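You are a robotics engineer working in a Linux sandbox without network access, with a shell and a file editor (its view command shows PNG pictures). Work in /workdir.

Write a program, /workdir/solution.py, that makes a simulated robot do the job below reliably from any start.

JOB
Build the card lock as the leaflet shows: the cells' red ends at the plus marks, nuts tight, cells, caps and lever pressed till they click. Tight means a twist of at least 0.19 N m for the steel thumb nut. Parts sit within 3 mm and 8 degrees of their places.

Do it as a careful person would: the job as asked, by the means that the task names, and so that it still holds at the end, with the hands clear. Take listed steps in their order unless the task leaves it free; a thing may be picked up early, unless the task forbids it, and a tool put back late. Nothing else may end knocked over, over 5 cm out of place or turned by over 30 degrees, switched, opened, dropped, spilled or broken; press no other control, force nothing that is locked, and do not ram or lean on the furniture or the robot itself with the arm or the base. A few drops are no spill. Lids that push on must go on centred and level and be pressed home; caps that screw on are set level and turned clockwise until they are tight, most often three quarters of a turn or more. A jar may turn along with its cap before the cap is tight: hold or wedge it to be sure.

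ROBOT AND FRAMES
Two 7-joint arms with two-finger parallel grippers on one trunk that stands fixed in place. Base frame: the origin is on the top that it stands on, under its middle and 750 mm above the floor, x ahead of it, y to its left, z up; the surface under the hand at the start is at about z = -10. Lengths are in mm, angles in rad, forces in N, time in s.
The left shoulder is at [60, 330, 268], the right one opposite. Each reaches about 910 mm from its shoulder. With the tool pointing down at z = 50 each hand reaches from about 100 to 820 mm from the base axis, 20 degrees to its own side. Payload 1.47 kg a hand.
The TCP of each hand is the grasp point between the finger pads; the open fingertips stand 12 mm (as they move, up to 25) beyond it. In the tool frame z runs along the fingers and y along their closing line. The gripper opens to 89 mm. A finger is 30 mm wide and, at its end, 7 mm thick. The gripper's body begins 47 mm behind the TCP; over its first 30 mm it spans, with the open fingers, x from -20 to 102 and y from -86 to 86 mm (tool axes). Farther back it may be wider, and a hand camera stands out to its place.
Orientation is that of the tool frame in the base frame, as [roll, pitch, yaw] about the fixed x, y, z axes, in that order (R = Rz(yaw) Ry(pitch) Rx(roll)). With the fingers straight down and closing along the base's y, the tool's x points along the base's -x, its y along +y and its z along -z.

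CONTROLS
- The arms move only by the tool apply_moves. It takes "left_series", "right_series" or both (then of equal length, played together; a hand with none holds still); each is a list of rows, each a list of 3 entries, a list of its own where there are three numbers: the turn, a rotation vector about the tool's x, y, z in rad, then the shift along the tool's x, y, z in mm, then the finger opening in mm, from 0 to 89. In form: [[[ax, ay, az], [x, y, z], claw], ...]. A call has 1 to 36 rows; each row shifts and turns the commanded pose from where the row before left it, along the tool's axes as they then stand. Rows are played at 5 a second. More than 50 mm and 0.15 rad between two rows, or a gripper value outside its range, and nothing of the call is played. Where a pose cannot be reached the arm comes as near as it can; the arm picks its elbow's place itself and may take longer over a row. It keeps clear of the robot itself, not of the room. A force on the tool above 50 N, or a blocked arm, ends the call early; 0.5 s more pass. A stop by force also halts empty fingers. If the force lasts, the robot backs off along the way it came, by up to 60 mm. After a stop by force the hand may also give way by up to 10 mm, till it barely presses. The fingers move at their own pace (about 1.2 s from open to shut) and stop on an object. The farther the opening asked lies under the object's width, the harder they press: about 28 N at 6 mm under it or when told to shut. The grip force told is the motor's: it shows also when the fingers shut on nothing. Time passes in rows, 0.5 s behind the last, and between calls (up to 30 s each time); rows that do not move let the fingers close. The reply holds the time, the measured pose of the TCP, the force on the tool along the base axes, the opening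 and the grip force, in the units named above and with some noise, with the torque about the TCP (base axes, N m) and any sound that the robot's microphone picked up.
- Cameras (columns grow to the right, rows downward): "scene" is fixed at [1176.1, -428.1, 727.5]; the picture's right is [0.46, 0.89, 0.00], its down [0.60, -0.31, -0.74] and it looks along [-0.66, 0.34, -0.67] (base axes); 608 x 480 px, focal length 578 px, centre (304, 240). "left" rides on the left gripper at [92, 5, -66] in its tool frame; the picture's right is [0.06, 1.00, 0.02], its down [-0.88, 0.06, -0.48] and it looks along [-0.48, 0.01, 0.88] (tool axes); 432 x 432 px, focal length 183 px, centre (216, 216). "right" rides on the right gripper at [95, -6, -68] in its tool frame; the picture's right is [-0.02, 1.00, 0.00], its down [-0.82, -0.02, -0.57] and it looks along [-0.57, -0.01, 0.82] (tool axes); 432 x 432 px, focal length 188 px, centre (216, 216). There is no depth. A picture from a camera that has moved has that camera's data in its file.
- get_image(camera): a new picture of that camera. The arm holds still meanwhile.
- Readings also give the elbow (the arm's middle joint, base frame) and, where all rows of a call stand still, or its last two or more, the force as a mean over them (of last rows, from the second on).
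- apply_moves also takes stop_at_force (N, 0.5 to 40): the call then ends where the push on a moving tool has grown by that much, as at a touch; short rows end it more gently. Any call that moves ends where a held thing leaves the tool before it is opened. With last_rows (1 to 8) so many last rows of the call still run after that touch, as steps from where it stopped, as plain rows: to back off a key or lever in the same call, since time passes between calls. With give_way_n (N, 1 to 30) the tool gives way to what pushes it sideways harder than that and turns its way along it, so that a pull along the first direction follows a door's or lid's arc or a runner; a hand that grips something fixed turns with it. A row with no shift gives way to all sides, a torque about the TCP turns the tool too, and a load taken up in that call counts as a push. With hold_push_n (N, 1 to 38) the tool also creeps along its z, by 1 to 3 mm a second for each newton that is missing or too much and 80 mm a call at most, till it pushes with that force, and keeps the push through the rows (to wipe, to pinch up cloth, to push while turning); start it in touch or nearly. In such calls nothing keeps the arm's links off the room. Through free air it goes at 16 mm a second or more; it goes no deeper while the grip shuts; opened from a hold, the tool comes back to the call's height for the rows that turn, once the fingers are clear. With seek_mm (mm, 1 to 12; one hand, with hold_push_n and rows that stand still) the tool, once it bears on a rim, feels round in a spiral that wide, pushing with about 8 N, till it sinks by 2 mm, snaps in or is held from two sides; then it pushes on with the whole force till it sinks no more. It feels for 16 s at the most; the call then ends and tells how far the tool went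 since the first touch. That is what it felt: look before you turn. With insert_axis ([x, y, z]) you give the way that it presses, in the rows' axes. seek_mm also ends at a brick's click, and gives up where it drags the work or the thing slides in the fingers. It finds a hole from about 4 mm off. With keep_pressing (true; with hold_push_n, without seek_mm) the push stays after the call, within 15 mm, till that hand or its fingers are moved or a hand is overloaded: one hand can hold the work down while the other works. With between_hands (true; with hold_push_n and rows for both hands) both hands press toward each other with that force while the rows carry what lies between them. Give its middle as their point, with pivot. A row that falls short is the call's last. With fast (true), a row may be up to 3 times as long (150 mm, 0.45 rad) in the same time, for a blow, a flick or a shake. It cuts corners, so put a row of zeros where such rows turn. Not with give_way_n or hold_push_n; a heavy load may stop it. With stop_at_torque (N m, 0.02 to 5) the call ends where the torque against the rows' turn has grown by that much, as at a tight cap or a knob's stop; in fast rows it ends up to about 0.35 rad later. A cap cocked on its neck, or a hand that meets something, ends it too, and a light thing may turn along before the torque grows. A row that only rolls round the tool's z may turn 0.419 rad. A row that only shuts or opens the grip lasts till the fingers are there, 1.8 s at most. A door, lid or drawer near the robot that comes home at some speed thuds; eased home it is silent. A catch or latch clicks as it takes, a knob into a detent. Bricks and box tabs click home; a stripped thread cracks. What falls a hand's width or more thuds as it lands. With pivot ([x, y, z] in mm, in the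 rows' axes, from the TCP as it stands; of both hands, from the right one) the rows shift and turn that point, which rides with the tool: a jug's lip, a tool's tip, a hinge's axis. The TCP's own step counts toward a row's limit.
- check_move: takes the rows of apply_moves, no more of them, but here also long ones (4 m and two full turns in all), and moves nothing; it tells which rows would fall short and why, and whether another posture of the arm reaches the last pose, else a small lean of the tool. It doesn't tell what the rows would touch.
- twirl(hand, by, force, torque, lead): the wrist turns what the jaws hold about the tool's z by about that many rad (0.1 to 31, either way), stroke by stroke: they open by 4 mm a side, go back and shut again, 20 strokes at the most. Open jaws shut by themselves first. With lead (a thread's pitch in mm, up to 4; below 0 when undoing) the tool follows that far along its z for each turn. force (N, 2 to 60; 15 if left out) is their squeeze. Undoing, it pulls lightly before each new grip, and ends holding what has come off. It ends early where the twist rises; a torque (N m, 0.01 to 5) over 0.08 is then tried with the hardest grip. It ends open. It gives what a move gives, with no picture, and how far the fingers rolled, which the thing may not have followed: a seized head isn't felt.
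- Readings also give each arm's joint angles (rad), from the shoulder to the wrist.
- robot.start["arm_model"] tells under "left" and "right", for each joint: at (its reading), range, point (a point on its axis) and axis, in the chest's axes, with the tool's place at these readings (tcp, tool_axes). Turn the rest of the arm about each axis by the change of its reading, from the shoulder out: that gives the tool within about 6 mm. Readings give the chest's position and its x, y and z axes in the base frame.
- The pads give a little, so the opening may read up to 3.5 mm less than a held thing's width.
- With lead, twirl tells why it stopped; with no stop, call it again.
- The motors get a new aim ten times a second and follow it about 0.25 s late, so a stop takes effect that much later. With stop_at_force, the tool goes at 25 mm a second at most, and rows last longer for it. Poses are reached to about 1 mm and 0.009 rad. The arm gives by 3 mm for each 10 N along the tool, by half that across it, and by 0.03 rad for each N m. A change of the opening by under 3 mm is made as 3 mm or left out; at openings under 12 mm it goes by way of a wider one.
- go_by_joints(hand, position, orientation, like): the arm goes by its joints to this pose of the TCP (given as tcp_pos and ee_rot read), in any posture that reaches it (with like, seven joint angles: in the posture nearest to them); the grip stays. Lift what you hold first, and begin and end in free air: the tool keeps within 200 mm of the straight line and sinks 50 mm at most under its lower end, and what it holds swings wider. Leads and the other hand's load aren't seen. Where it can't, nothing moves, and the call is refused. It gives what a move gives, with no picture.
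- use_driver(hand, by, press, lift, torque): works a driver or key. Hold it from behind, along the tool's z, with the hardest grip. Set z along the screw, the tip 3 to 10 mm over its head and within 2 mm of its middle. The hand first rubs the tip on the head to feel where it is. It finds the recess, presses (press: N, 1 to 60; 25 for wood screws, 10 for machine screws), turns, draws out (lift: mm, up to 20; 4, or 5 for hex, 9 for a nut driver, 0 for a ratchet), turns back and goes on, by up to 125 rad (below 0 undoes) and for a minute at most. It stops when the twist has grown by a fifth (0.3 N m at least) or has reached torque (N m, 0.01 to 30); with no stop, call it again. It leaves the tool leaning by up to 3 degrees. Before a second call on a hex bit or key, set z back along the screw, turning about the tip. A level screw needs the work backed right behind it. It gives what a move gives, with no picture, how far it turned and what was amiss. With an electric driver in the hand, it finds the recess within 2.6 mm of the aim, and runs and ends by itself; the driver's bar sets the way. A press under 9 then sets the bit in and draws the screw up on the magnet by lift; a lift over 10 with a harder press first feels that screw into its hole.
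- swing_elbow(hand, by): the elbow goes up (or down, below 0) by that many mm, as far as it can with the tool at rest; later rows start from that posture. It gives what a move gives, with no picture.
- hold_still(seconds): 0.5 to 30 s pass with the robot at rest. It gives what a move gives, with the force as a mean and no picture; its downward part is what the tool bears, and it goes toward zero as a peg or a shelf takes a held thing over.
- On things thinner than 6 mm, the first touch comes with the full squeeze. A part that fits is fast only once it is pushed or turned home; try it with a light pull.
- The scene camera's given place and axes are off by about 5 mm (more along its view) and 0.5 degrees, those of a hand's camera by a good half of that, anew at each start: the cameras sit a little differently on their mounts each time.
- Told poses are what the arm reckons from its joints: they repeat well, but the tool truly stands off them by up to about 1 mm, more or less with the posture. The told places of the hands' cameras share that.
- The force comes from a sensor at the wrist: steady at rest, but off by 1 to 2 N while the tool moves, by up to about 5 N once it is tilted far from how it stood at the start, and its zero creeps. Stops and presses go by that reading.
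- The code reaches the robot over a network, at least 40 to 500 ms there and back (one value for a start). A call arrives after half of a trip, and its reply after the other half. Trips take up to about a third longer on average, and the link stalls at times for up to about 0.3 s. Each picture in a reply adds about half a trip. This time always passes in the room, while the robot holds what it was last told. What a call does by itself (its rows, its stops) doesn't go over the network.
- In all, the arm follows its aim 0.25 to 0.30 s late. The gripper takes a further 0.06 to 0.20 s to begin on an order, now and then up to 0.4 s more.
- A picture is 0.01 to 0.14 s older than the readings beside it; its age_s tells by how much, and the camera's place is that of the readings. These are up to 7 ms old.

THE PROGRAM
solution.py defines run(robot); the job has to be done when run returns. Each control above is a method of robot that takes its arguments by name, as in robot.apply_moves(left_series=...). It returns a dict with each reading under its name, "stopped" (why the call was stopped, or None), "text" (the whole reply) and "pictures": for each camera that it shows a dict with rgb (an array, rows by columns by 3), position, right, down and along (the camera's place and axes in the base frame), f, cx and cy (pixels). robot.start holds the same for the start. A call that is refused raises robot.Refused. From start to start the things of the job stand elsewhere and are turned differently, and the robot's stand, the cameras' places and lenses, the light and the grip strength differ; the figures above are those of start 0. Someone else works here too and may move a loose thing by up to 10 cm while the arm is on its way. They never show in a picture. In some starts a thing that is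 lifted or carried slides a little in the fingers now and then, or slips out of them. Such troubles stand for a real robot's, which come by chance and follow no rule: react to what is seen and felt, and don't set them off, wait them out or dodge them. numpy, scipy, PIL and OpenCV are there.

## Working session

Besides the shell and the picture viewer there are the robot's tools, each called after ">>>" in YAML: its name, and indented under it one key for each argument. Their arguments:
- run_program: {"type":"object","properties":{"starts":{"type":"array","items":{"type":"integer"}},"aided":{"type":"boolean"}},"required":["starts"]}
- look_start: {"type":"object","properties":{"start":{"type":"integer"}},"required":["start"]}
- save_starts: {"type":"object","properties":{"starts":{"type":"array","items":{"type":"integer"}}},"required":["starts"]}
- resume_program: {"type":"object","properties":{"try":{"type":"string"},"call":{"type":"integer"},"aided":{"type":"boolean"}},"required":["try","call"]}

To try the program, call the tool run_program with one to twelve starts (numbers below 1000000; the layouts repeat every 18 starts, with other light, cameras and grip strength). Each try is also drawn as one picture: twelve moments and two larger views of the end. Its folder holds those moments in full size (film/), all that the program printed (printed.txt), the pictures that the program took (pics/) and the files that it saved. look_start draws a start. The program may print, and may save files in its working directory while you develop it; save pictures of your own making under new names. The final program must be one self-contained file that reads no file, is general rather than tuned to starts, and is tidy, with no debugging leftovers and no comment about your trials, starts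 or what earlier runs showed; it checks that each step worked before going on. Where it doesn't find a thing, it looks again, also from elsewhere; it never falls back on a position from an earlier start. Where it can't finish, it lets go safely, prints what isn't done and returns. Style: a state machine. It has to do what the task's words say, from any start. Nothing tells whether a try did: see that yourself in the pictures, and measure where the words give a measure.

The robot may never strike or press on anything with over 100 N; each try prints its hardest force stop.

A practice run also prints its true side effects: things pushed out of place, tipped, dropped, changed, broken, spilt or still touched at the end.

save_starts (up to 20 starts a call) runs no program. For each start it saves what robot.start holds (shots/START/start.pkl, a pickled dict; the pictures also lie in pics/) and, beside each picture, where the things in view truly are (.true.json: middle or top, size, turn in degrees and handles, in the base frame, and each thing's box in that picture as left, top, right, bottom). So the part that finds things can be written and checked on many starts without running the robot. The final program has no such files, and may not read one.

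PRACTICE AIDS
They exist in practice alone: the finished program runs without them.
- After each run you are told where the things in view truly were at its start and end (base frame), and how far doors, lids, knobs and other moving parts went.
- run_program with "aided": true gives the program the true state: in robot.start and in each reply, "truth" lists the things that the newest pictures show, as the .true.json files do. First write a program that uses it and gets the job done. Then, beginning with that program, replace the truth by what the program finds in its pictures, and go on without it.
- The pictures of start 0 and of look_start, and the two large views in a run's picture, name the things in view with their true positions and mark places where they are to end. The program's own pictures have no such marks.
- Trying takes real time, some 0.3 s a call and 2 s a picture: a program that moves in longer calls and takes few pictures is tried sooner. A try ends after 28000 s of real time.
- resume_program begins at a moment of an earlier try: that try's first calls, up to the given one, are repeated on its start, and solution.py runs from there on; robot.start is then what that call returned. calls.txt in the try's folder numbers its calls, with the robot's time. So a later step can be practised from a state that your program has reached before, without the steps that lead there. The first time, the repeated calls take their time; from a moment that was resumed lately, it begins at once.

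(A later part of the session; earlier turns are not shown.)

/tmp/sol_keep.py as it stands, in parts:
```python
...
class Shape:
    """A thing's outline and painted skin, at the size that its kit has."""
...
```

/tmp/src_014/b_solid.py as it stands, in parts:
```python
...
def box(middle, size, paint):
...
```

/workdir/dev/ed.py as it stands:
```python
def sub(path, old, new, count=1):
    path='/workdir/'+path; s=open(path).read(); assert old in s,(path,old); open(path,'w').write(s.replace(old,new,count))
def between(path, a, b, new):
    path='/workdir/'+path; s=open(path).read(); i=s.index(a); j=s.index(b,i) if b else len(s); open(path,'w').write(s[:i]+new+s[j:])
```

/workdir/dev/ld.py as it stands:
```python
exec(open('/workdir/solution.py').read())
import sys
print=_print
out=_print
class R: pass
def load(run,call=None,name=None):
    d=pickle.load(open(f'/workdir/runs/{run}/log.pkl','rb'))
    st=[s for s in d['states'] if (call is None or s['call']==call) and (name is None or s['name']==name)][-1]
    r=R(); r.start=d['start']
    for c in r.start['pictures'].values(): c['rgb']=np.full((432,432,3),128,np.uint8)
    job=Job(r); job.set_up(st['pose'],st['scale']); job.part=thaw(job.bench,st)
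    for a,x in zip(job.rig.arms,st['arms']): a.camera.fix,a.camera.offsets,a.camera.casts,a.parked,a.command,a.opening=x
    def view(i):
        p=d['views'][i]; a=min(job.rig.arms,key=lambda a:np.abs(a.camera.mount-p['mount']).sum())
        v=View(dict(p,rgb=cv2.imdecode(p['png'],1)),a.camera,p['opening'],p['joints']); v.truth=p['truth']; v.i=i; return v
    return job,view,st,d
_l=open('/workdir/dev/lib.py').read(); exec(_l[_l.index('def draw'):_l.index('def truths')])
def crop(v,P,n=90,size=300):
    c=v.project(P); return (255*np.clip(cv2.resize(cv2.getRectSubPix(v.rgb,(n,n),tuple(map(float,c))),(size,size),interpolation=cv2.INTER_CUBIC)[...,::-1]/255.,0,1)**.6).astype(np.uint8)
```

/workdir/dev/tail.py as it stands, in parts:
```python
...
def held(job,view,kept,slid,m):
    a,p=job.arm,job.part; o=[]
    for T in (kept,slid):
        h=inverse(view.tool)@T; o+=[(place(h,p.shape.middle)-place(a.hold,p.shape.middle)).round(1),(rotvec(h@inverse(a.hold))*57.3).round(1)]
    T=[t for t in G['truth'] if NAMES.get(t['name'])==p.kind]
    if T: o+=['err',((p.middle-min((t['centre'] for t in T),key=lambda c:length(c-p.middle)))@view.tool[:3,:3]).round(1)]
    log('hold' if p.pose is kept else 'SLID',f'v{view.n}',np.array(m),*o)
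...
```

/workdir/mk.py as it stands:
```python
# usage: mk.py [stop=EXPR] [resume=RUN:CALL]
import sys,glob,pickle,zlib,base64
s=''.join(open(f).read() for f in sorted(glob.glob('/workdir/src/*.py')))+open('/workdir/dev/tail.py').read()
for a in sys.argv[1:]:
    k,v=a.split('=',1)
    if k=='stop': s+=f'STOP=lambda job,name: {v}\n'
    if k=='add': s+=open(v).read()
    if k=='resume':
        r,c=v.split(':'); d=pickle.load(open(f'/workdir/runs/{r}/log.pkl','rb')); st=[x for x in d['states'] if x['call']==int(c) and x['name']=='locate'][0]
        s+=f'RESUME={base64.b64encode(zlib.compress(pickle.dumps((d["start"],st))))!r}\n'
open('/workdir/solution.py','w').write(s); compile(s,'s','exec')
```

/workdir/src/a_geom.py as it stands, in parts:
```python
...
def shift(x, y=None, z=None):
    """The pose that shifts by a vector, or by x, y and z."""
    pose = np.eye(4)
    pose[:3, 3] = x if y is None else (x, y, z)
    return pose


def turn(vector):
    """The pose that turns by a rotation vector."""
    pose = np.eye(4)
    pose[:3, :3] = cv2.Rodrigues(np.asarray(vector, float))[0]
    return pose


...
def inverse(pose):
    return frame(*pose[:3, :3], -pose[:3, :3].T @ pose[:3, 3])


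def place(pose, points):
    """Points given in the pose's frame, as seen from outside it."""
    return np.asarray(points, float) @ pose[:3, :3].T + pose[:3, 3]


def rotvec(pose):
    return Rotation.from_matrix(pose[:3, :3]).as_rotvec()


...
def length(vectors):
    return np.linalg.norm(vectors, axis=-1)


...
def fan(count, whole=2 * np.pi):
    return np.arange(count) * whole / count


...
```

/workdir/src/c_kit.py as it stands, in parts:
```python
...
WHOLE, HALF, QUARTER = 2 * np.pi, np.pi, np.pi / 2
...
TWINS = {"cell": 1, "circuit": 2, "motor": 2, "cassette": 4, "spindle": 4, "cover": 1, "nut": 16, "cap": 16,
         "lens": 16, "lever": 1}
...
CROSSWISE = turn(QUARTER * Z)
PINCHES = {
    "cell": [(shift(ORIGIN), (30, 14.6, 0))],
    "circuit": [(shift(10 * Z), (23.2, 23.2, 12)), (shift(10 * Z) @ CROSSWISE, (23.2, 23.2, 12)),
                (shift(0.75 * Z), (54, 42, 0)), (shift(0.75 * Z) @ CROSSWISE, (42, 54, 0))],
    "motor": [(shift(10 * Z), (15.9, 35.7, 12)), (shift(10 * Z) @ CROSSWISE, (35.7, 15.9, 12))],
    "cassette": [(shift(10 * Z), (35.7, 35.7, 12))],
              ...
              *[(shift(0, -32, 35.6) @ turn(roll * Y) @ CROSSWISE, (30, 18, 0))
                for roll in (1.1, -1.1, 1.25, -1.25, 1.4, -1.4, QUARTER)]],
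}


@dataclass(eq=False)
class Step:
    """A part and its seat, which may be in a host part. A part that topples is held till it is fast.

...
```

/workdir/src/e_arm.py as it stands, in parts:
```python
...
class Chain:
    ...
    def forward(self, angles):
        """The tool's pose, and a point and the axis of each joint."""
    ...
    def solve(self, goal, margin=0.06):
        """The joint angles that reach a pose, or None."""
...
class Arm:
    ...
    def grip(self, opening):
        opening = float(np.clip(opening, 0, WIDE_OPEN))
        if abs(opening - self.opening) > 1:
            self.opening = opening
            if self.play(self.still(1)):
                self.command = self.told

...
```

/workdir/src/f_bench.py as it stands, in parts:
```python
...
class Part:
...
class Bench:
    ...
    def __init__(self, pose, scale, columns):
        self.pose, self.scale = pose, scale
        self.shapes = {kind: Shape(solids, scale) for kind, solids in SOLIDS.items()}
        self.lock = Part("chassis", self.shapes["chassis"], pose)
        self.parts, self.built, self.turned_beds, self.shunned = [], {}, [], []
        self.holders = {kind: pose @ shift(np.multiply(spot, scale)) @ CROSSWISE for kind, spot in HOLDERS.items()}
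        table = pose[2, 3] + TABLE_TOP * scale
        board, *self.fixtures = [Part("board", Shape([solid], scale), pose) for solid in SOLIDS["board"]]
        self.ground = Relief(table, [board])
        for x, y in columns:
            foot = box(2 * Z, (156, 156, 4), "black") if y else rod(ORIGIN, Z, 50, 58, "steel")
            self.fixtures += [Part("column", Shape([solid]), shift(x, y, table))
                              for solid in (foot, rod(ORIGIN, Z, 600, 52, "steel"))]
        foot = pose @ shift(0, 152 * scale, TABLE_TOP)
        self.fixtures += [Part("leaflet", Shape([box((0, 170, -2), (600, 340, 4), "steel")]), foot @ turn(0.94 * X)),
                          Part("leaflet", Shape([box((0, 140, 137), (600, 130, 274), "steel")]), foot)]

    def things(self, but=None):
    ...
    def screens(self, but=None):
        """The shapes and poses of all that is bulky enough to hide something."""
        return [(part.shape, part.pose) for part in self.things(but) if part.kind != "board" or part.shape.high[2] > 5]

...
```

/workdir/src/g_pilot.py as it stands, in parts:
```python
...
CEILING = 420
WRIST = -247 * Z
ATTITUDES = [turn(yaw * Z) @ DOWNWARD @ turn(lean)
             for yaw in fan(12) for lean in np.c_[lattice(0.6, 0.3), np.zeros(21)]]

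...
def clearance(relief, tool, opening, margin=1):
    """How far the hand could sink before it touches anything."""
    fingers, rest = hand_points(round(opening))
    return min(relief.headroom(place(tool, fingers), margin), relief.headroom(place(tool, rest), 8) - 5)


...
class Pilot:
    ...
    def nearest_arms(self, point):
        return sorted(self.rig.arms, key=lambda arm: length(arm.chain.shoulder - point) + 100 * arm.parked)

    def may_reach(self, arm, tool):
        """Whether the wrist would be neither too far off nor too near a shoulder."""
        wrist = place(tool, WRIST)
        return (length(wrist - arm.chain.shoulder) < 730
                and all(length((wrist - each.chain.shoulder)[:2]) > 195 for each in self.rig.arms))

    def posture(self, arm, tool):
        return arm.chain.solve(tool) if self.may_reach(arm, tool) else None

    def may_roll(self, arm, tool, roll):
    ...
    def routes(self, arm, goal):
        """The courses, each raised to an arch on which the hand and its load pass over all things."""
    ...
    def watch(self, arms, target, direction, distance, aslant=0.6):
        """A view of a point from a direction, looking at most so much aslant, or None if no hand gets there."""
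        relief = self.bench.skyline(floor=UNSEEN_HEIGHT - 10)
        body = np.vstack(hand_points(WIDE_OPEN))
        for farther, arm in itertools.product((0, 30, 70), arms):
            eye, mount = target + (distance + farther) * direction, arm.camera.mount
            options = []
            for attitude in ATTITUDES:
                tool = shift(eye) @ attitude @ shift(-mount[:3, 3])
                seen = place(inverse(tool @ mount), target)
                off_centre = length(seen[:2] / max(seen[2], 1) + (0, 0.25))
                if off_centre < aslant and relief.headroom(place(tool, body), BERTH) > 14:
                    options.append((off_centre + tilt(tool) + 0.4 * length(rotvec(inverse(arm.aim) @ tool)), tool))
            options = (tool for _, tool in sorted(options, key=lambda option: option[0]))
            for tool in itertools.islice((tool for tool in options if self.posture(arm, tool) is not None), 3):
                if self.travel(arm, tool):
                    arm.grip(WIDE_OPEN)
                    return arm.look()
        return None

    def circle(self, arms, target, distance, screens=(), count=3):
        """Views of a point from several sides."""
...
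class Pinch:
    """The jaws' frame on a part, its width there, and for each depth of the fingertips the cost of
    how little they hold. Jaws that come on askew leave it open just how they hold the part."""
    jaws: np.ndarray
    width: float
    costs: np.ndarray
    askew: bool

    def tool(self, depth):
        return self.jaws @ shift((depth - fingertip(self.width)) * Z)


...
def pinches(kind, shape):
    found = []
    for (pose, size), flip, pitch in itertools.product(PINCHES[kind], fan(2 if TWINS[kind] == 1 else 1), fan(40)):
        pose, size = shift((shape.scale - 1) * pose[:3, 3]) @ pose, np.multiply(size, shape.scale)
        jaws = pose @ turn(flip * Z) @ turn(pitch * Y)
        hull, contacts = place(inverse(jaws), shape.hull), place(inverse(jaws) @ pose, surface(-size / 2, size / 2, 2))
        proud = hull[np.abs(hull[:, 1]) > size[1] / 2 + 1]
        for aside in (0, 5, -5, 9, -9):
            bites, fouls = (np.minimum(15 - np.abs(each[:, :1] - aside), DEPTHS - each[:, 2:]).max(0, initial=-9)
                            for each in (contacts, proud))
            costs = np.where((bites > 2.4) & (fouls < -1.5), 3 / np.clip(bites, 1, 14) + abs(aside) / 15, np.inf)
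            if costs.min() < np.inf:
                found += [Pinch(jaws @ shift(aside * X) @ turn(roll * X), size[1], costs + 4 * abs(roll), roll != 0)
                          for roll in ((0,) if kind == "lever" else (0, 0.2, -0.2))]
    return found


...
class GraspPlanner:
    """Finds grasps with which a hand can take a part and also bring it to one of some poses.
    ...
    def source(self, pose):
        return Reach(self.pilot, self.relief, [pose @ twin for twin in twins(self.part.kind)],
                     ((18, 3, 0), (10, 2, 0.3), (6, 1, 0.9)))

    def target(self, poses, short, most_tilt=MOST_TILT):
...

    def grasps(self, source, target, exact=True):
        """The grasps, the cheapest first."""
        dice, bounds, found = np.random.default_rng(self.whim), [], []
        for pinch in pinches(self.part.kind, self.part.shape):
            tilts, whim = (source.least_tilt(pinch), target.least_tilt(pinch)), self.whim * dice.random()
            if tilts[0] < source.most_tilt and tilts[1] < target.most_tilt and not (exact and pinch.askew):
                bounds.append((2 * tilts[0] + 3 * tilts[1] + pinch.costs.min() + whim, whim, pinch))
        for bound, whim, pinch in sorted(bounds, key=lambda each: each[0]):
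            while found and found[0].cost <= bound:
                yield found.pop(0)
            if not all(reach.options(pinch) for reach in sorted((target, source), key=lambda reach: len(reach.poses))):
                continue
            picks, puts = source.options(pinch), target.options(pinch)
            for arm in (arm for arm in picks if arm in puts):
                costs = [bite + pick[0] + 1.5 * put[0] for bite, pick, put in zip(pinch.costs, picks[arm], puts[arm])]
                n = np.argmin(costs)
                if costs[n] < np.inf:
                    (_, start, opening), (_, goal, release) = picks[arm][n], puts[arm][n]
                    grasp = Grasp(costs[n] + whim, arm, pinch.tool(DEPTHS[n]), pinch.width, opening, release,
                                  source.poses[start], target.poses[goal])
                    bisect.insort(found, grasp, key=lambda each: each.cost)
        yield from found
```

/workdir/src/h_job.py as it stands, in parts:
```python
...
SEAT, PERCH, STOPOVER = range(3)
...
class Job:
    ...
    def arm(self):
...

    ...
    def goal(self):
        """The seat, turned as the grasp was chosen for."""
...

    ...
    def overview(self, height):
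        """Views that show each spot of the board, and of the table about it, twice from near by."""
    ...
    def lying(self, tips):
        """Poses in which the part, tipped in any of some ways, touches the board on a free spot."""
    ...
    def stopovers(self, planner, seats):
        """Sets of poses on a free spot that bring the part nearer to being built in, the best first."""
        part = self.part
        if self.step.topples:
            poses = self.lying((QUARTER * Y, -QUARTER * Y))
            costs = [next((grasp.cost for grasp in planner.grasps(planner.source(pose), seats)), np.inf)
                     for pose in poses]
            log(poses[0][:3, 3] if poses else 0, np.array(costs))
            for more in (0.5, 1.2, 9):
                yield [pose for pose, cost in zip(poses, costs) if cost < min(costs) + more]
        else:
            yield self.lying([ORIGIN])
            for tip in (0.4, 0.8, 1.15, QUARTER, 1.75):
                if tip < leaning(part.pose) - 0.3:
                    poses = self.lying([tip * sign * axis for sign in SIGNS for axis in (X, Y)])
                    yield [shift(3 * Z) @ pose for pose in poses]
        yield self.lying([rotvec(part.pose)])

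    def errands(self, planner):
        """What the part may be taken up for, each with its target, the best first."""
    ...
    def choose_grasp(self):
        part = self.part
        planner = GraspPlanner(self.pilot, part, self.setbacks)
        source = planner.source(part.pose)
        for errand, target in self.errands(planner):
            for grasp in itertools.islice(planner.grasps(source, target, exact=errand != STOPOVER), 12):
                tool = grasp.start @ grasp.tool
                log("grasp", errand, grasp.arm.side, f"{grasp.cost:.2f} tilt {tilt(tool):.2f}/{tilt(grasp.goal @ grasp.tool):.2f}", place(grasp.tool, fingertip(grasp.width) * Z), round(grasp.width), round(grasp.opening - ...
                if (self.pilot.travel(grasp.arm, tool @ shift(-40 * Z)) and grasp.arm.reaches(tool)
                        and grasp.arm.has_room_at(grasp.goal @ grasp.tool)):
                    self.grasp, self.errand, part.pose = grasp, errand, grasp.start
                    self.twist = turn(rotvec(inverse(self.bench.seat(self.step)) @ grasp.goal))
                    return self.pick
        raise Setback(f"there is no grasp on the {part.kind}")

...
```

```bash
cd /workdir; export OMP_NUM_THREADS=1; cp -r src v/src_037; cat > v/e.py <<'E'
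exec(open('/workdir/dev/ed.py').read())
sub('src/c_kit.py','''1.4, -1.4, QUARTER)]],
}
''','''1.4, -1.4, QUARTER)]],
}

# Further such places, which only serve to fetch a part from where it is hard to get at.
SPARE_PINCHES = {"lever": [(shift(0, y, 35.6) @ turn(roll * Y) @ CROSSWISE, (30, 18, 0))
                           for y in (-55, -85) for roll in (0, QUARTER)]}
''')
F='src/g_pilot.py'
sub(F,'''how little they hold. Jaws that come on askew leave it open just how they hold the part."""''','''how little they hold. A makeshift, askew or at a spare place, leaves it open just how the part is held."""''')
sub(F,'    askew: bool','    makeshift: bool')
sub(F,'(exact and pinch.askew)','(exact and pinch.makeshift)')
sub(F,'''    found = []
    for (pose, size), flip, pitch in itertools.product(PINCHES[kind], fan(2 if TWINS[kind] == 1 else 1), fan(40)):
''','''    places = [(*each, False) for each in PINCHES[kind]] + [(*each, True) for each in SPARE_PINCHES.get(kind, ())]
    found = []
    for (pose, size, spare), flip, pitch in itertools.product(places, fan(2 if TWINS[kind] == 1 else 1), fan(40)):
''')
sub(F,'''size[1], costs + 4 * abs(roll), roll != 0)
''','''size[1], costs + 4 * abs(roll) + 0.7 * spare,
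                                spare or roll != 0)
''')
sub(F,'''    def posture(self, arm, tool):
        return arm.chain.solve(tool) if self.may_reach(arm, tool) else None
''','''    def posture(self, arm, tool, margin=0):
        """The joint angles for a pose, or None. The housings beside elbow and wrist have to clear the leaflet."""
        angles = arm.chain.solve(tool) if self.may_reach(arm, tool) else None
        if angles is None:
            return None
        _, points, axes = arm.chain.forward(angles)
        housings = place(inverse(self.bench.leaflet.pose), (points + HOUSING_ASIDE * axes)[[3, 5]])
        return angles if self.bench.leaflet.shape.gap(housings).min() > HOUSING_RADIUS + margin else None
''')
sub(F,'''WRIST = -247 * Z
''','''WRIST = -247 * Z
HOUSING_ASIDE, HOUSING_RADIUS = 100, 65
''')
sub(F,'if self.posture(arm, tool) is not None), 3)','if self.posture(arm, tool, 25) is not None), 3)')
sub('src/f_bench.py','''        self.fixtures += [Part("leaflet", Shape([box((0, 170, -2), (600, 340, 4), "steel")]), foot @ turn(0.94 * X)),
                          Part("leaflet", Shape([box((0, 140, 137), (600, 130, 274), "steel")]), foot)]
''','''        self.leaflet = Part("leaflet", Shape([box((0, 170, -2), (600, 340, 4), "steel")]), foot @ turn(0.94 * X))
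        self.fixtures += [self.leaflet, Part("stand", Shape([box((0, 140, 137), (600, 130, 274), "steel")]), foot)]
''')
sub('src/h_job.py','''                if (self.pilot.travel(grasp.arm, tool @ shift(-40 * Z))''','''                if clearance(planner.relief, tool @ shift(-40 * Z), grasp.arm.width) < 0:
                    grasp.arm.grip(grasp.opening)
                if (self.pilot.travel(grasp.arm, tool @ shift(-40 * Z))''')
E
python v/e.py; grep -n '"leaflet"' src/*.py; python mk.py; cat > v/t3.py <<'E'
exec(open('/workdir/dev/ld.py').read())
def gap(job,a,T):
    q=a.chain.solve(T,0)
    if q is None: return 999
    T,P,A=a.chain.forward(q); L=job.bench.leaflet
    return round(L.shape.gap(place(inverse(L.pose),(P+100*A)[[3,5]])).min())
for run in sys.argv[1:]:
    job,view,st,d=load(run,None,'end')
    for s in d['states']:
        if s['name']!='choose_grasp': continue
        job,_,_,_=load(run,s['call'],'choose_grasp'); part=job.part; pl=GraspPlanner(job.pilot,part,0); src=pl.source(part.pose)
        W=[]
        def travel(a,goal):
            w=next(job.pilot.routes(a,goal),None)
            if w is None: return False
            W.append((a.side[0],gap(job,a,goal),min(gap(job,a,T) for T in w))); a.command=goal; return True
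        job.pilot.travel=travel
        for a in job.rig.arms: a.grip=lambda o:0; a.look=lambda:1
        job.pilot.circle(job.pilot.nearest_arms(part.middle),part.middle,120+.7*part.shape.radius,job.bench.screens(but=part))
        for e,t in job.errands(pl):
            g=next(pl.grasps(src,t,exact=e!=STOPOVER),None)
            if g: travel(g.arm,g.start@g.tool@shift(-40*Z)); print(part.kind,e,g.arm.side,round(g.cost,2),gap(job,g.arm,g.start@g.tool),gap(job,g.arm,g.goal@g.tool),W,flush=True); break
        else: print(part.kind,'NONE')
    W=[]; print('overview',len(job.overview(190)),len(job.overview(140)),min(w[2] for w in W))
E
python v/t3.py 032_start36
```

```text
src/f_bench.py:194:        self.leaflet = Part("leaflet", Shape([box((0, 170, -2), (600, 340, 4), "steel")]), foot @ turn(0.94 * X))
cell 0 right 1.72 245 298 [('l', 155, 142), ('l', 137, 137), ('l', 141, 137), ('r', 266, 270)]
cell 0 right 1.73 287 281 [('r', 322, 275), ('r', 300, 300), ('r', 264, 264), ('r', 310, 264)]
cell 0 right 1.26 265 293 [('l', 207, 154), ('l', 188, 188), ('l', 133, 134), ('r', 289, 293)]
cell 0 right 1.73 272 276 [('r', 328, 309), ('r', 323, 323), ('r', 290, 291), ('r', 295, 291)]
circuit 0 right 3.9 270 322 [('r', 330, 292), ('l', 101, 102), ('r', 326, 324), ('r', 298, 299)]
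motor 0 left 0.52 119 163 [('l', 111, 111), ('l', 122, 111), ('l', 130, 123), ('l', 143, 130)]
cassette 0 left 0.51 279 147 [('r', 395, 395), ('r', 398, 395), ('r', 418, 398), ('l', 273, 192)]
spindle 0 left 3.51 77 91 [('l', 99, 74), ('l', 94, 94), ('l', 95, 89), ('l', 104, 94)]
cover 0 right 0.26 382 279 [('r', 404, 404), ('r', 444, 404), ('r', 444, 441), ('r', 406, 407)]
nut 0 left 0.42 234 202 [('r', 341, 309), ('r', 321, 321), ('r', 305, 306), ('l', 221, 178)]
nut 0 left 0.59 227 131 [('l', 228, 222), ('l', 216, 216), ('l', 222, 215), ('l', 218, 218)]
cap 0 left 0.46 119 177 [('l', 168, 110), ('l', 121, 122), ('l', 108, 108), ('l', 142, 109)]
lens 0 left 0.49 262 185 [('r', 385, 385), ('r', 376, 376), ('r', 382, 376), ('l', 260, 178)]
    [294.4   18.37  14.3 ] [5.1  5.09 5.1  5.11 5.14 5.17 5.41 5.46 5.1  5.09 5.09 5.1  5.31 5.5  5.72 5.41 5.25 5.17 5.14 5.13 5.12 5.12 5.14 5.16]
lever 2 right 4.7 327 249 [('r', 349, 351), ('r', 303, 304), ('r', 453, 303), ('r', 356, 357)]
lever 1 right 5.25 309 479 [('r', 331, 331), ('r', 353, 331), ('r', 355, 353), ('r', 324, 324)]
lever 0 left 0.63 164 152 [('r', 393, 364), ('r', 358, 358), ('r', 360, 358), ('l', 168, 168)]Traceback (most recent call last):
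  File "/workdir/v/t3.py", line 24, in <module>
    W=[]; print('overview',len(job.overview(190)),len(job.overview(140)),min(w[2] for w in W))
                               ~~~~~~~~~~~~^^^^^
  File "<string>", line 1907, in overview
  File "<string>", line 1064, in nearest_views
AttributeError: 'int' object has no attribute 'shows'
```

```bash
cd /workdir; grep -A1 "choose_grasp" runs/032_start36/log.txt | grep " grasp " | cut -c1-40 | tr '\n' ';'; python mk.py resume=039_start117:1008
```

```text
    grasp 0 right 1.72 tilt 0.14/0.16 [-;    grasp 0 right 1.73 tilt 0.00/0.00 [-;    grasp 0 right 1.26 tilt 0.00/0.00 [ ;    grasp 0 right 1.73 tilt 0.00/0.00 [-;    grasp 0 right 3.90 tilt 0.63/0.63 [ ;    grasp 0 left 0.52 tilt 0.01/0.00 [0.;    grasp 0 left 0.51 tilt 0.00/0.00 [0.;    grasp 0 left 3.25 tilt 0.47/0.47 [ 1;    grasp 0 right 0.26 tilt 0.00/0.00 [-;    grasp 0 left 0.42 tilt 0.02/0.00 [0.;    grasp 0 left 0.59 tilt 0.01/0.00 [0.;    grasp 0 left 0.46 tilt 0.00/0.00 [0.;    grasp 0 left 0.49 tilt 0.01/0.00 [0.;    grasp 1 right 5.25 tilt 0.17/1.40 [ ;    grasp 0 left 0.63 tilt 0.11/0.00 [-0;
```

>>> resume_program:
  try: "039_start117"
  call: 1008
  aided: true

```text
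start 117: the program ran to its end; ended at 2620 s after 196 calls; force stops 0; side effects: none; picture: runs/043_start117/film.png
truly, at the start (base frame, mm): spring cassette middle [500.0, -23.0, 17.0], turned 72.0 degrees; square spindle middle [434.0, -229.0, 34.0], turned -69.0 degrees; clutch motor middle [315.0, 19.0, 19.0], turned 41.0 degrees; reader circuit middle [359.0, -268.0, 17.0], turned -120.0 degrees; bronze lock cover middle [205.0, 184.0, 23.0], turned 81.0 degrees; lock cell middle [489.0, 323.0, 16.0], turned 85.0 degrees; lock cell middle [483.0, 230.0, 16.0], turned -99.0 degrees; lock cell middle [417.0, 347.0, 16.0], turned 81.0 degrees; lock cell middle [410.0, 259.0, 16.0], turned 84.0 degrees; steel thumb nut middle [343.0, 333.0, 16.0], turned -141.0 degrees; steel thumb nut middle [344.0, 250.0, 16.0], turned 138.0 degrees; round reader cap middle [300.0, 404.0, 7.0], turned -170.0 degrees; green signal lens middle [163.0, 22.0, 4.0], turned -142.0 degrees; door lever middle [152.0, -189.0, 14.0], turned -158.0 degrees; lock chassis middle [394.0, 41.0, 46.0], turned -95.0 degrees; card lock board middle [351.0, 45.0, 16.0], turned -95.0 degrees
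truly, at the end (base frame, mm): bronze lock cover middle [395.0, 40.0, 52.0], turned -95.0 degrees; steel thumb nut middle [382.0, -85.0, 74.0], turned -32.0 degrees; steel thumb nut middle [405.0, 166.0, 74.0], turned 100.0 degrees; round reader cap middle [393.0, 21.0, 71.0], turned 90.0 degrees; green signal lens middle [396.0, 60.0, 71.0], turned 141.0 degrees; door lever middle [340.0, -50.0, 89.0], turned -96.0 degrees
[1204] The lock is built.
[1204] END left 0 t 2619.6 MB 408
```

```bash
cd /workdir; grep -E "grasp [012]|SHORT|MISS|close|Setb|LEANT|SEAT|SLID|width|SOUND" runs/043_start117/log.txt | tr -s ' ' | cut -c1-150
```

```text
 close 57 lever [ 102.6 -208.1 19.9] z [-0. -0.01 -1. ] <m0.54 e0.52 p0.98 s1.07> err [-0.4 -0.1 0.9] tilt 179 yaw -92.0
 grasp 2 left 2.85 tilt 0.32/0.32 [ 0. -80.62 37. ] 17 18 8
 left -0.18 width -0.17 28.0 [-0.5 1.5 -0.1]
 SLID v6 [0.25 0.42] [0. 0.1 0.1] [-0.1 0.2 0. ] [1. 0.4 2.9] [0. 7.1 0.4] err [ 0.2 -0.6 -1. ]
 TRUE-SLIDE 1043 apply_moves [-37.4 1.1 26.6] -> [-37.4 -0.9 26.6] 25.50
 close 63 lever [269.2 -6. 30.6] z [ 0. 0.01 -1. ] <m0.60 e0.58 p0.96 s1.06> err [-0.8 1. -0.4] tilt 179 yaw 179.0
 grasp 2 right 0.45 tilt 0.01/0.01 [ 0. 0. 14.05] 23 18 8
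 left -1.14 width 0.18 27.9 [0.4 0.4 1.8]
 close 64 lever [268.6 -8.1 30.7] z [ 0.01 0.01 -1. ] <m0.61 e0.59 p0.98 s1.07> err [ 0.6 -0.1 -0.3] tilt 179 yaw 149.0
 grasp 2 left 7.47 tilt 0.79/0.79 [-0.71 0. 4.19] 23 18 8
 grasp 2 left 7.55 tilt 0.63/0.94 [0.88 0. 9.34] 23 18 8
 left -0.10 width 0.18 27.5 [-0.3 1.3 0. ]
 TRUE-SLIDE 1115 apply_moves [ 7.6 -46.7 34.4] -> [ 5.2 -46.7 36. ] 31.20
 close 56 lever [270.5 -7.8 20.4] z [-0.5 -0.87 -0.01] <m0.53 e0.53 p0.98 s0.94> err [-1.5 0.2 1.4] tilt 90 yaw -31.0
 grasp 1 right 6.56 tilt 0.37/1.41 [ -0.47 -30.54 34.07] 17 18 4
 MISS 1130 [-0.69 -1.97 -0.32] [-0.04 -0.12 -0.3 ]
 MISS 1133 [ 2.23 -0.07 -0.53] [-0.26 0.07 0.12]
 left 0.92 width -0.57 27.8 [ 0.1 -0.1 1.9]
 TRUE-SLIDE 1152 apply_moves [-15.7 11.8 25. ] -> [-16.8 14.7 24.7] 21.30
 close 62 lever [346.7 -82.1 85. ] z [-0.12 -0.07 0.99] <m0.57 e0.57 p0.95 s0.95> err [0.7 0.9 1. ] tilt 9 yaw -55.0
 SEAT lever [-0.46 -0.19 2.91] 41.35 <m0.57 e0.57 p0.95 s0.95> False
 grasp 0 left 0.52 tilt 0.14/0.00 [ 0. 0. 28.78] 23 18 8
 left -0.49 width -0.22 27.7 [-0.2 1.6 -0.3]
 TRUE-SLIDE 1189 apply_moves [-47.4 -0.9 32.5] -> [-47.9 -1.5 29.5] 23.20
 SOUND 1190 apply_moves snap
 SEAT lever [-0.76 -0.7 -1.37] 1.70 <m0.46 e0.49 p0.89 s0.83> True
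 MISS 1204 [-0.38 -0.89 -1.84] [ 0.09 -0.12 -0.02]
```

```bash
cd /workdir; export OMP_NUM_THREADS=1; cat > v/e.py <<'E'
exec(open('/workdir/dev/ed.py').read())
sub('src/h_job.py','''        yield self.lying([rotvec(part.pose)])
''','''        untipped = self.lying([rotvec(part.pose)])
        yield [pose for pose in untipped if abs(length(rotvec(pose @ inverse(part.pose))) - QUARTER) < 0.6]
        yield untipped
''')
E
python v/e.py; python mk.py; cat > v/t3.py <<'E'
exec(open('/workdir/dev/ld.py').read())
log=lambda *a:0
for run in sys.argv[1:]:
    job,view,st,d=load(run,None,'end')
    s=[s for s in d['states'] if s['name']=='choose_grasp' and s['left']==1][0]
    job,_,_,_=load(run,s['call'],'choose_grasp'); part=job.part; o=[]; t0=time.time()
    pl=GraspPlanner(job.pilot,part,0); tg=pl.target(job.lying((QUARTER*Y,-QUARTER*Y)),2)
    for T in job.lying([HALF*Y]):
        g=next(pl.grasps(pl.source(T),tg,exact=False),None); o.append(f'{g.cost:.1f}' if g else '-')
    print(run,place(T,part.shape.middle).round(),*o,round(time.time()-t0),flush=True)
E
(python v/t3.py 032_start36 034_start45 032_start40 > v/o1 2>&1 &  python v/t3.py 034_start47 032_start38 031_start35 > v/o2 2>&1; wait); cat v/o1 v/o2
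```

```text
032_start36 [317. -28.  25.] 4.8 4.4 4.8 4.4 4.4 4.4 4.2 4.7 4.5 4.5 4.2 4.2 7
034_start45 [269.  -8.  31.] 8.1 - 4.9 5.4 5.0 - 7.7 8.0 8.9 7.7 9.5 7.5 15
032_start40 [240.  -2.  30.] - - 5.3 6.5 5.3 6.5 - 8.3 9.8 7.7 - 8.2 15
034_start47 [ 371. -135.   26.] 4.4 5.2 5.2 4.9 4.2 4.2 4.5 5.2 4.4 4.4 4.3 5.4 10
032_start38 [274.   6.  33.] 7.3 4.5 4.9 4.8 4.8 - 6.7 6.2 6.2 5.0 6.1 6.1 15
031_start35 [291.   3.  24.] 7.0 6.3 4.7 5.0 4.7 - - 5.6 5.5 6.5 5.5 5.8 16
```

>>> run_program:
  starts: [360000,72,90,67,85,63,81,69]
  aided: true

```text
start 360000: the program ran to its end; ended at 1997 s after 1096 calls; force stops 0; side effects: none; picture: runs/044_start360000/film.png
truly, at the start (base frame, mm): spring cassette middle [290.0, -158.0, 10.0], turned 70.0 degrees; square spindle middle [859.0, 107.0, 28.0], turned -176.0 degrees; clutch motor middle [502.0, 132.0, 13.0], turned 29.0 degrees; reader circuit middle [829.0, 37.0, 10.0], turned 35.0 degrees; bronze lock cover middle [618.0, -135.0, 17.0], turned 155.0 degrees; lock cell middle [268.0, 76.0, 9.0], turned 11.0 degrees; lock cell middle [337.0, 106.0, 9.0], turned 180.0 degrees; lock cell middle [274.0, 43.0, 9.0], turned -177.0 degrees; lock cell middle [357.0, 47.0, 9.0], turned -177.0 degrees; steel thumb nut middle [306.0, -28.0, 10.0], turned -69.0 degrees; steel thumb nut middle [363.0, -18.0, 10.0], turned -21.0 degrees; round reader cap middle [632.0, 140.0, 9.0], turned 72.0 degrees; green signal lens middle [384.0, -151.0, 9.0], turned -6.0 degrees; door lever middle [862.0, -80.0, 13.0], turned -55.0 degrees; lock chassis middle [568.0, 45.0, 40.0], turned 3.0 degrees; card lock leaflet middle [581.0, 300.0, 120.0], turned 3.0 degrees
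truly, at the end (base frame, mm): bronze lock cover middle [569.0, 46.0, 46.0], turned 3.0 degrees; steel thumb nut middle [697.0, 52.0, 68.0], turned 163.0 degrees; steel thumb nut middle [440.0, 38.0, 68.0], turned -100.0 degrees; round reader cap middle [588.0, 47.0, 65.0], turned 54.0 degrees; green signal lens middle [549.0, 45.0, 65.0], turned -26.0 degrees; door lever middle [669.0, 4.0, 84.0], turned 3.0 degrees
[1096] The lock is built.
[1096] END left 0 t 1997.0 MB 536

start 72: the program ran to its end; ended at 2064 s after 1025 calls; force stops 0; side effects: none; picture: runs/044_start72/film.png
truly, at the start (base frame, mm): spring cassette middle [290.0, -158.0, 10.0], turned 70.0 degrees; square spindle middle [859.0, 107.0, 28.0], turned -176.0 degrees; clutch motor middle [502.0, 132.0, 13.0], turned 29.0 degrees; reader circuit middle [829.0, 37.0, 10.0], turned 35.0 degrees; bronze lock cover middle [618.0, -135.0, 17.0], turned 155.0 degrees; lock cell middle [268.0, 76.0, 9.0], turned 11.0 degrees; lock cell middle [337.0, 106.0, 9.0], turned 180.0 degrees; lock cell middle [274.0, 43.0, 9.0], turned -177.0 degrees; lock cell middle [357.0, 47.0, 9.0], turned -177.0 degrees; steel thumb nut middle [306.0, -28.0, 10.0], turned -69.0 degrees; steel thumb nut middle [363.0, -18.0, 10.0], turned -21.0 degrees; round reader cap middle [632.0, 140.0, 9.0], turned 72.0 degrees; green signal lens middle [384.0, -151.0, 9.0], turned -6.0 degrees; door lever middle [862.0, -80.0, 13.0], turned -55.0 degrees; card lock leaflet middle [581.0, 300.0, 120.0], turned 3.0 degrees; lock chassis middle [568.0, 45.0, 40.0], turned 3.0 degrees
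truly, at the end (base frame, mm): bronze lock cover middle [570.0, 46.0, 46.0], turned 3.0 degrees; steel thumb nut middle [441.0, 38.0, 68.0], turned -16.0 degrees; steel thumb nut middle [698.0, 52.0, 68.0], turned -129.0 degrees; round reader cap middle [590.0, 47.0, 65.0], turned 32.0 degrees; green signal lens middle [551.0, 45.0, 65.0], turned 7.0 degrees; door lever middle [671.0, 4.0, 84.0], turned 4.0 degrees
[521] LEANT apply_moves the left forearm leant on something, up to 6 N
[522] LEANT apply_moves the left forearm leant on something, up to 9 N
[523] LEANT apply_moves the left forearm leant on something, up to 12 N
[1025] The lock is built.
[1025] END left 0 t 2064.4 MB 450

start 90: the program ran to its end; ended at 2282 s after 1191 calls; force stops 0; side effects: none; picture: runs/044_start90/film.png
truly, at the start (base frame, mm): spring cassette middle [290.0, -158.0, 10.0], turned 70.0 degrees; square spindle middle [859.0, 107.0, 28.0], turned -176.0 degrees; clutch motor middle [502.0, 132.0, 13.0], turned 29.0 degrees; reader circuit middle [829.0, 37.0, 10.0], turned 35.0 degrees; bronze lock cover middle [618.0, -135.0, 17.0], turned 155.0 degrees; lock cell middle [268.0, 76.0, 9.0], turned 11.0 degrees; lock cell middle [337.0, 106.0, 9.0], turned 180.0 degrees; lock cell middle [274.0, 43.0, 9.0], turned -177.0 degrees; lock cell middle [357.0, 47.0, 9.0], turned -177.0 degrees; steel thumb nut middle [306.0, -28.0, 10.0], turned -69.0 degrees; steel thumb nut middle [363.0, -18.0, 10.0], turned -21.0 degrees; round reader cap middle [632.0, 140.0, 9.0], turned 72.0 degrees; green signal lens middle [385.0, -150.0, 9.0], turned -6.0 degrees; door lever middle [862.0, -80.0, 13.0], turned -55.0 degrees; card lock leaflet middle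 [581.0, 300.0, 120.0], turned 3.0 degrees; lock chassis middle [568.0, 45.0, 40.0], turned 3.0 degrees
truly, at the end (base frame, mm): bronze lock cover middle [569.0, 45.0, 46.0], turned 3.0 degrees; steel thumb nut middle [697.0, 53.0, 68.0], turned -98.0 degrees; steel thumb nut middle [440.0, 39.0, 68.0], turned 15.0 degrees; round reader cap middle [588.0, 46.0, 65.0], turned -171.0 degrees; green signal lens middle [549.0, 44.0, 65.0], turned 105.0 degrees; door lever middle [669.0, 3.0, 84.0], turned 3.0 degrees
[1014] Setback: the lock is not where it was.
[1191] The lock is built.
[1191] END left 0 t 2282.1 MB 506

start 67: the program ran to its end; ended at 1780 s after 1019 calls; force stops 0; side effects: none; picture: runs/044_start67/film.png
truly, at the start (base frame, mm): spring cassette middle [492.0, -235.0, 18.0], turned -3.0 degrees; square spindle middle [468.0, -311.0, 34.0], turned -28.0 degrees; clutch motor middle [489.0, -79.0, 20.0], turned 95.0 degrees; reader circuit middle [373.0, -357.0, 13.0], turned -135.0 degrees; bronze lock cover middle [188.0, -163.0, 19.0], turned -93.0 degrees; lock cell middle [485.0, 259.0, 17.0], turned 79.0 degrees; lock cell middle [452.0, 195.0, 17.0], turned -87.0 degrees; lock cell middle [395.0, 248.0, 17.0], turned 97.0 degrees; lock cell middle [413.0, 188.0, 17.0], turned -84.0 degrees; steel thumb nut middle [359.0, 324.0, 10.0], turned 39.0 degrees; steel thumb nut middle [363.0, 203.0, 17.0], turned 29.0 degrees; round reader cap middle [296.0, 347.0, 6.0], turned 57.0 degrees; green signal lens middle [283.0, 149.0, 17.0], turned 114.0 degrees; door lever middle [288.0, -269.0, 20.0], turned 154.0 degrees; lock chassis middle [408.0, -11.0, 46.0], turned -88.0 degrees; card lock board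 middle [366.0, -13.0, 17.0], turned -88.0 degrees
truly, at the end (base frame, mm): bronze lock cover middle [409.0, -12.0, 52.0], turned -88.0 degrees; steel thumb nut middle [413.0, -132.0, 73.0], turned -68.0 degrees; steel thumb nut middle [403.0, 111.0, 73.0], turned 136.0 degrees; round reader cap middle [409.0, -30.0, 70.0], turned -144.0 degrees; green signal lens middle [408.0, 7.0, 70.0], turned 29.0 degrees; door lever middle [368.0, -106.0, 87.0], turned -88.0 degrees
[658] Setback: no nut is seen.
[1019] The lock is built.
[1019] END left 0 t 1779.9 MB 442

start 85: the program ran to its end; ended at 1959 s after 1057 calls; force stops 0; side effects: none; picture: runs/044_start85/film.png
truly, at the start (base frame, mm): spring cassette middle [492.0, -235.0, 18.0], turned -3.0 degrees; square spindle middle [468.0, -311.0, 34.0], turned -28.0 degrees; clutch motor middle [489.0, -79.0, 20.0], turned 95.0 degrees; reader circuit middle [373.0, -357.0, 13.0], turned -135.0 degrees; bronze lock cover middle [188.0, -163.0, 19.0], turned -93.0 degrees; lock cell middle [485.0, 259.0, 17.0], turned 79.0 degrees; lock cell middle [452.0, 195.0, 17.0], turned -87.0 degrees; lock cell middle [395.0, 248.0, 17.0], turned 97.0 degrees; lock cell middle [413.0, 188.0, 17.0], turned -84.0 degrees; steel thumb nut middle [359.0, 324.0, 10.0], turned 39.0 degrees; steel thumb nut middle [363.0, 203.0, 17.0], turned 29.0 degrees; round reader cap middle [296.0, 347.0, 6.0], turned 57.0 degrees; green signal lens middle [283.0, 149.0, 17.0], turned 114.0 degrees; door lever middle [288.0, -269.0, 20.0], turned 154.0 degrees; lock chassis middle [408.0, -11.0, 46.0], turned -88.0 degrees; card lock board middle [366.0, -13.0, 17.0], turned -88.0 degrees
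truly, at the end (base frame, mm): bronze lock cover middle [407.0, -12.0, 52.0], turned -87.0 degrees; steel thumb nut middle [413.0, -132.0, 73.0], turned -41.0 degrees; steel thumb nut middle [402.0, 111.0, 73.0], turned 164.0 degrees; round reader cap middle [408.0, -30.0, 70.0], turned -143.0 degrees; green signal lens middle [407.0, 7.0, 70.0], turned 68.0 degrees; door lever middle [367.0, -106.0, 87.0], turned -88.0 degrees
[371] Setback: the motor is not where it was seen.
[1057] The lock is built.
[1057] END left 0 t 1958.7 MB 480

start 63: the program ran to its end; ended at 2174 s after 977 calls; force stops 0; side effects: none; picture: runs/044_start63/film.png
truly, at the start (base frame, mm): spring cassette middle [500.0, -23.0, 17.0], turned 72.0 degrees; square spindle middle [434.0, -229.0, 34.0], turned -69.0 degrees; clutch motor middle [315.0, 19.0, 19.0], turned 41.0 degrees; reader circuit middle [359.0, -268.0, 17.0], turned -120.0 degrees; bronze lock cover middle [205.0, 184.0, 23.0], turned 81.0 degrees; lock cell middle [489.0, 323.0, 16.0], turned 85.0 degrees; lock cell middle [483.0, 230.0, 16.0], turned -99.0 degrees; lock cell middle [417.0, 347.0, 16.0], turned 81.0 degrees; lock cell middle [410.0, 259.0, 16.0], turned 84.0 degrees; steel thumb nut middle [343.0, 333.0, 16.0], turned -141.0 degrees; steel thumb nut middle [344.0, 250.0, 16.0], turned 138.0 degrees; round reader cap middle [300.0, 404.0, 7.0], turned -170.0 degrees; green signal lens middle [163.0, 22.0, 4.0], turned -142.0 degrees; door lever middle [152.0, -189.0, 14.0], turned -158.0 degrees; lock chassis middle [394.0, 41.0, 46.0], turned -95.0 degrees; card lock board middle [351.0, 45.0, 16.0], turned -95.0 degrees
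truly, at the end (base frame, mm): bronze lock cover middle [393.0, 41.0, 52.0], turned -95.0 degrees; steel thumb nut middle [405.0, 167.0, 74.0], turned 158.0 degrees; steel thumb nut middle [383.0, -84.0, 74.0], turned 51.0 degrees; round reader cap middle [392.0, 21.0, 71.0], turned 95.0 degrees; green signal lens middle [395.0, 60.0, 71.0], turned 144.0 degrees; door lever middle [340.0, -51.0, 89.0], turned -95.0 degrees
[977] The lock is built.
[977] END left 0 t 2173.9 MB 497

start 81: the program ran to its end; ended at 2488 s after 1207 calls; force stops 0; side effects: none; picture: runs/044_start81/film.png
truly, at the start (base frame, mm): spring cassette middle [500.0, -23.0, 17.0], turned 72.0 degrees; square spindle middle [434.0, -229.0, 34.0], turned -69.0 degrees; clutch motor middle [315.0, 19.0, 19.0], turned 41.0 degrees; reader circuit middle [359.0, -268.0, 17.0], turned -120.0 degrees; bronze lock cover middle [205.0, 184.0, 23.0], turned 81.0 degrees; lock cell middle [489.0, 323.0, 16.0], turned 85.0 degrees; lock cell middle [483.0, 230.0, 16.0], turned -99.0 degrees; lock cell middle [417.0, 347.0, 16.0], turned 81.0 degrees; lock cell middle [410.0, 259.0, 16.0], turned 84.0 degrees; steel thumb nut middle [343.0, 333.0, 16.0], turned -141.0 degrees; steel thumb nut middle [344.0, 250.0, 16.0], turned 138.0 degrees; round reader cap middle [300.0, 404.0, 7.0], turned -170.0 degrees; green signal lens middle [163.0, 22.0, 4.0], turned -142.0 degrees; door lever middle [152.0, -189.0, 14.0], turned -158.0 degrees; lock chassis middle [394.0, 41.0, 46.0], turned -95.0 degrees; card lock board middle [351.0, 45.0, 16.0], turned -95.0 degrees
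truly, at the end (base frame, mm): bronze lock cover middle [394.0, 41.0, 52.0], turned -95.0 degrees; steel thumb nut middle [384.0, -84.0, 74.0], turned -112.0 degrees; steel thumb nut middle [404.0, 167.0, 74.0], turned 72.0 degrees; round reader cap middle [392.0, 22.0, 71.0], turned 65.0 degrees; green signal lens middle [396.0, 61.0, 71.0], turned 140.0 degrees; door lever middle [340.0, -50.0, 89.0], turned -95.0 degrees
[293] Setback: the left hand did not arrive: stopped in row 2 (left hand): the held thing left the tool; the commanded pose is now the measured one.
[529] Setback: the cassette does not go into its seat.
[1207] The lock is built.
[1207] END left 0 t 2488.2 MB 465

start 69: the program ran to its end; ended at 2742 s after 1194 calls; force stops 0; side effects: none; picture: runs/044_start69/film.png
truly, at the start (base frame, mm): spring cassette middle [501.0, -33.0, 13.0], turned 50.0 degrees; square spindle middle [415.0, -248.0, 33.0], turned 137.0 degrees; clutch motor middle [406.0, -181.0, 19.0], turned 160.0 degrees; reader circuit middle [342.0, -299.0, 12.0], turned -77.0 degrees; bronze lock cover middle [172.0, 103.0, 20.0], turned 71.0 degrees; lock cell middle [467.0, 328.0, 15.0], turned -85.0 degrees; lock cell middle [465.0, 254.0, 15.0], turned -94.0 degrees; lock cell middle [413.0, 305.0, 15.0], turned 89.0 degrees; lock cell middle [407.0, 242.0, 15.0], turned 87.0 degrees; steel thumb nut middle [390.0, 407.0, 4.0], turned 24.0 degrees; steel thumb nut middle [362.0, 226.0, 16.0], turned -159.0 degrees; round reader cap middle [259.0, 327.0, 15.0], turned -22.0 degrees; green signal lens middle [219.0, 354.0, 15.0], turned 106.0 degrees; door lever middle [231.0, -181.0, 18.0], turned 20.0 degrees; card lock leaflet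 middle [646.0, 85.0, 123.0], turned -93.0 degrees; lock chassis middle [384.0, 44.0, 44.0], turned -93.0 degrees
truly, at the end (base frame, mm): bronze lock cover middle [384.0, 42.0, 50.0], turned -92.0 degrees; steel thumb nut middle [379.0, -80.0, 71.0], turned 60.0 degrees; steel thumb nut middle [387.0, 163.0, 71.0], turned -151.0 degrees; round reader cap middle [383.0, 23.0, 68.0], turned 89.0 degrees; green signal lens middle [384.0, 60.0, 68.0], turned -150.0 degrees; door lever middle [336.0, -50.0, 86.0], turned -92.0 degrees
[535] Setback: the cassette does not go into its seat.
[1194] The lock is built.
[1194] END left 0 t 2741.9 MB 498
```

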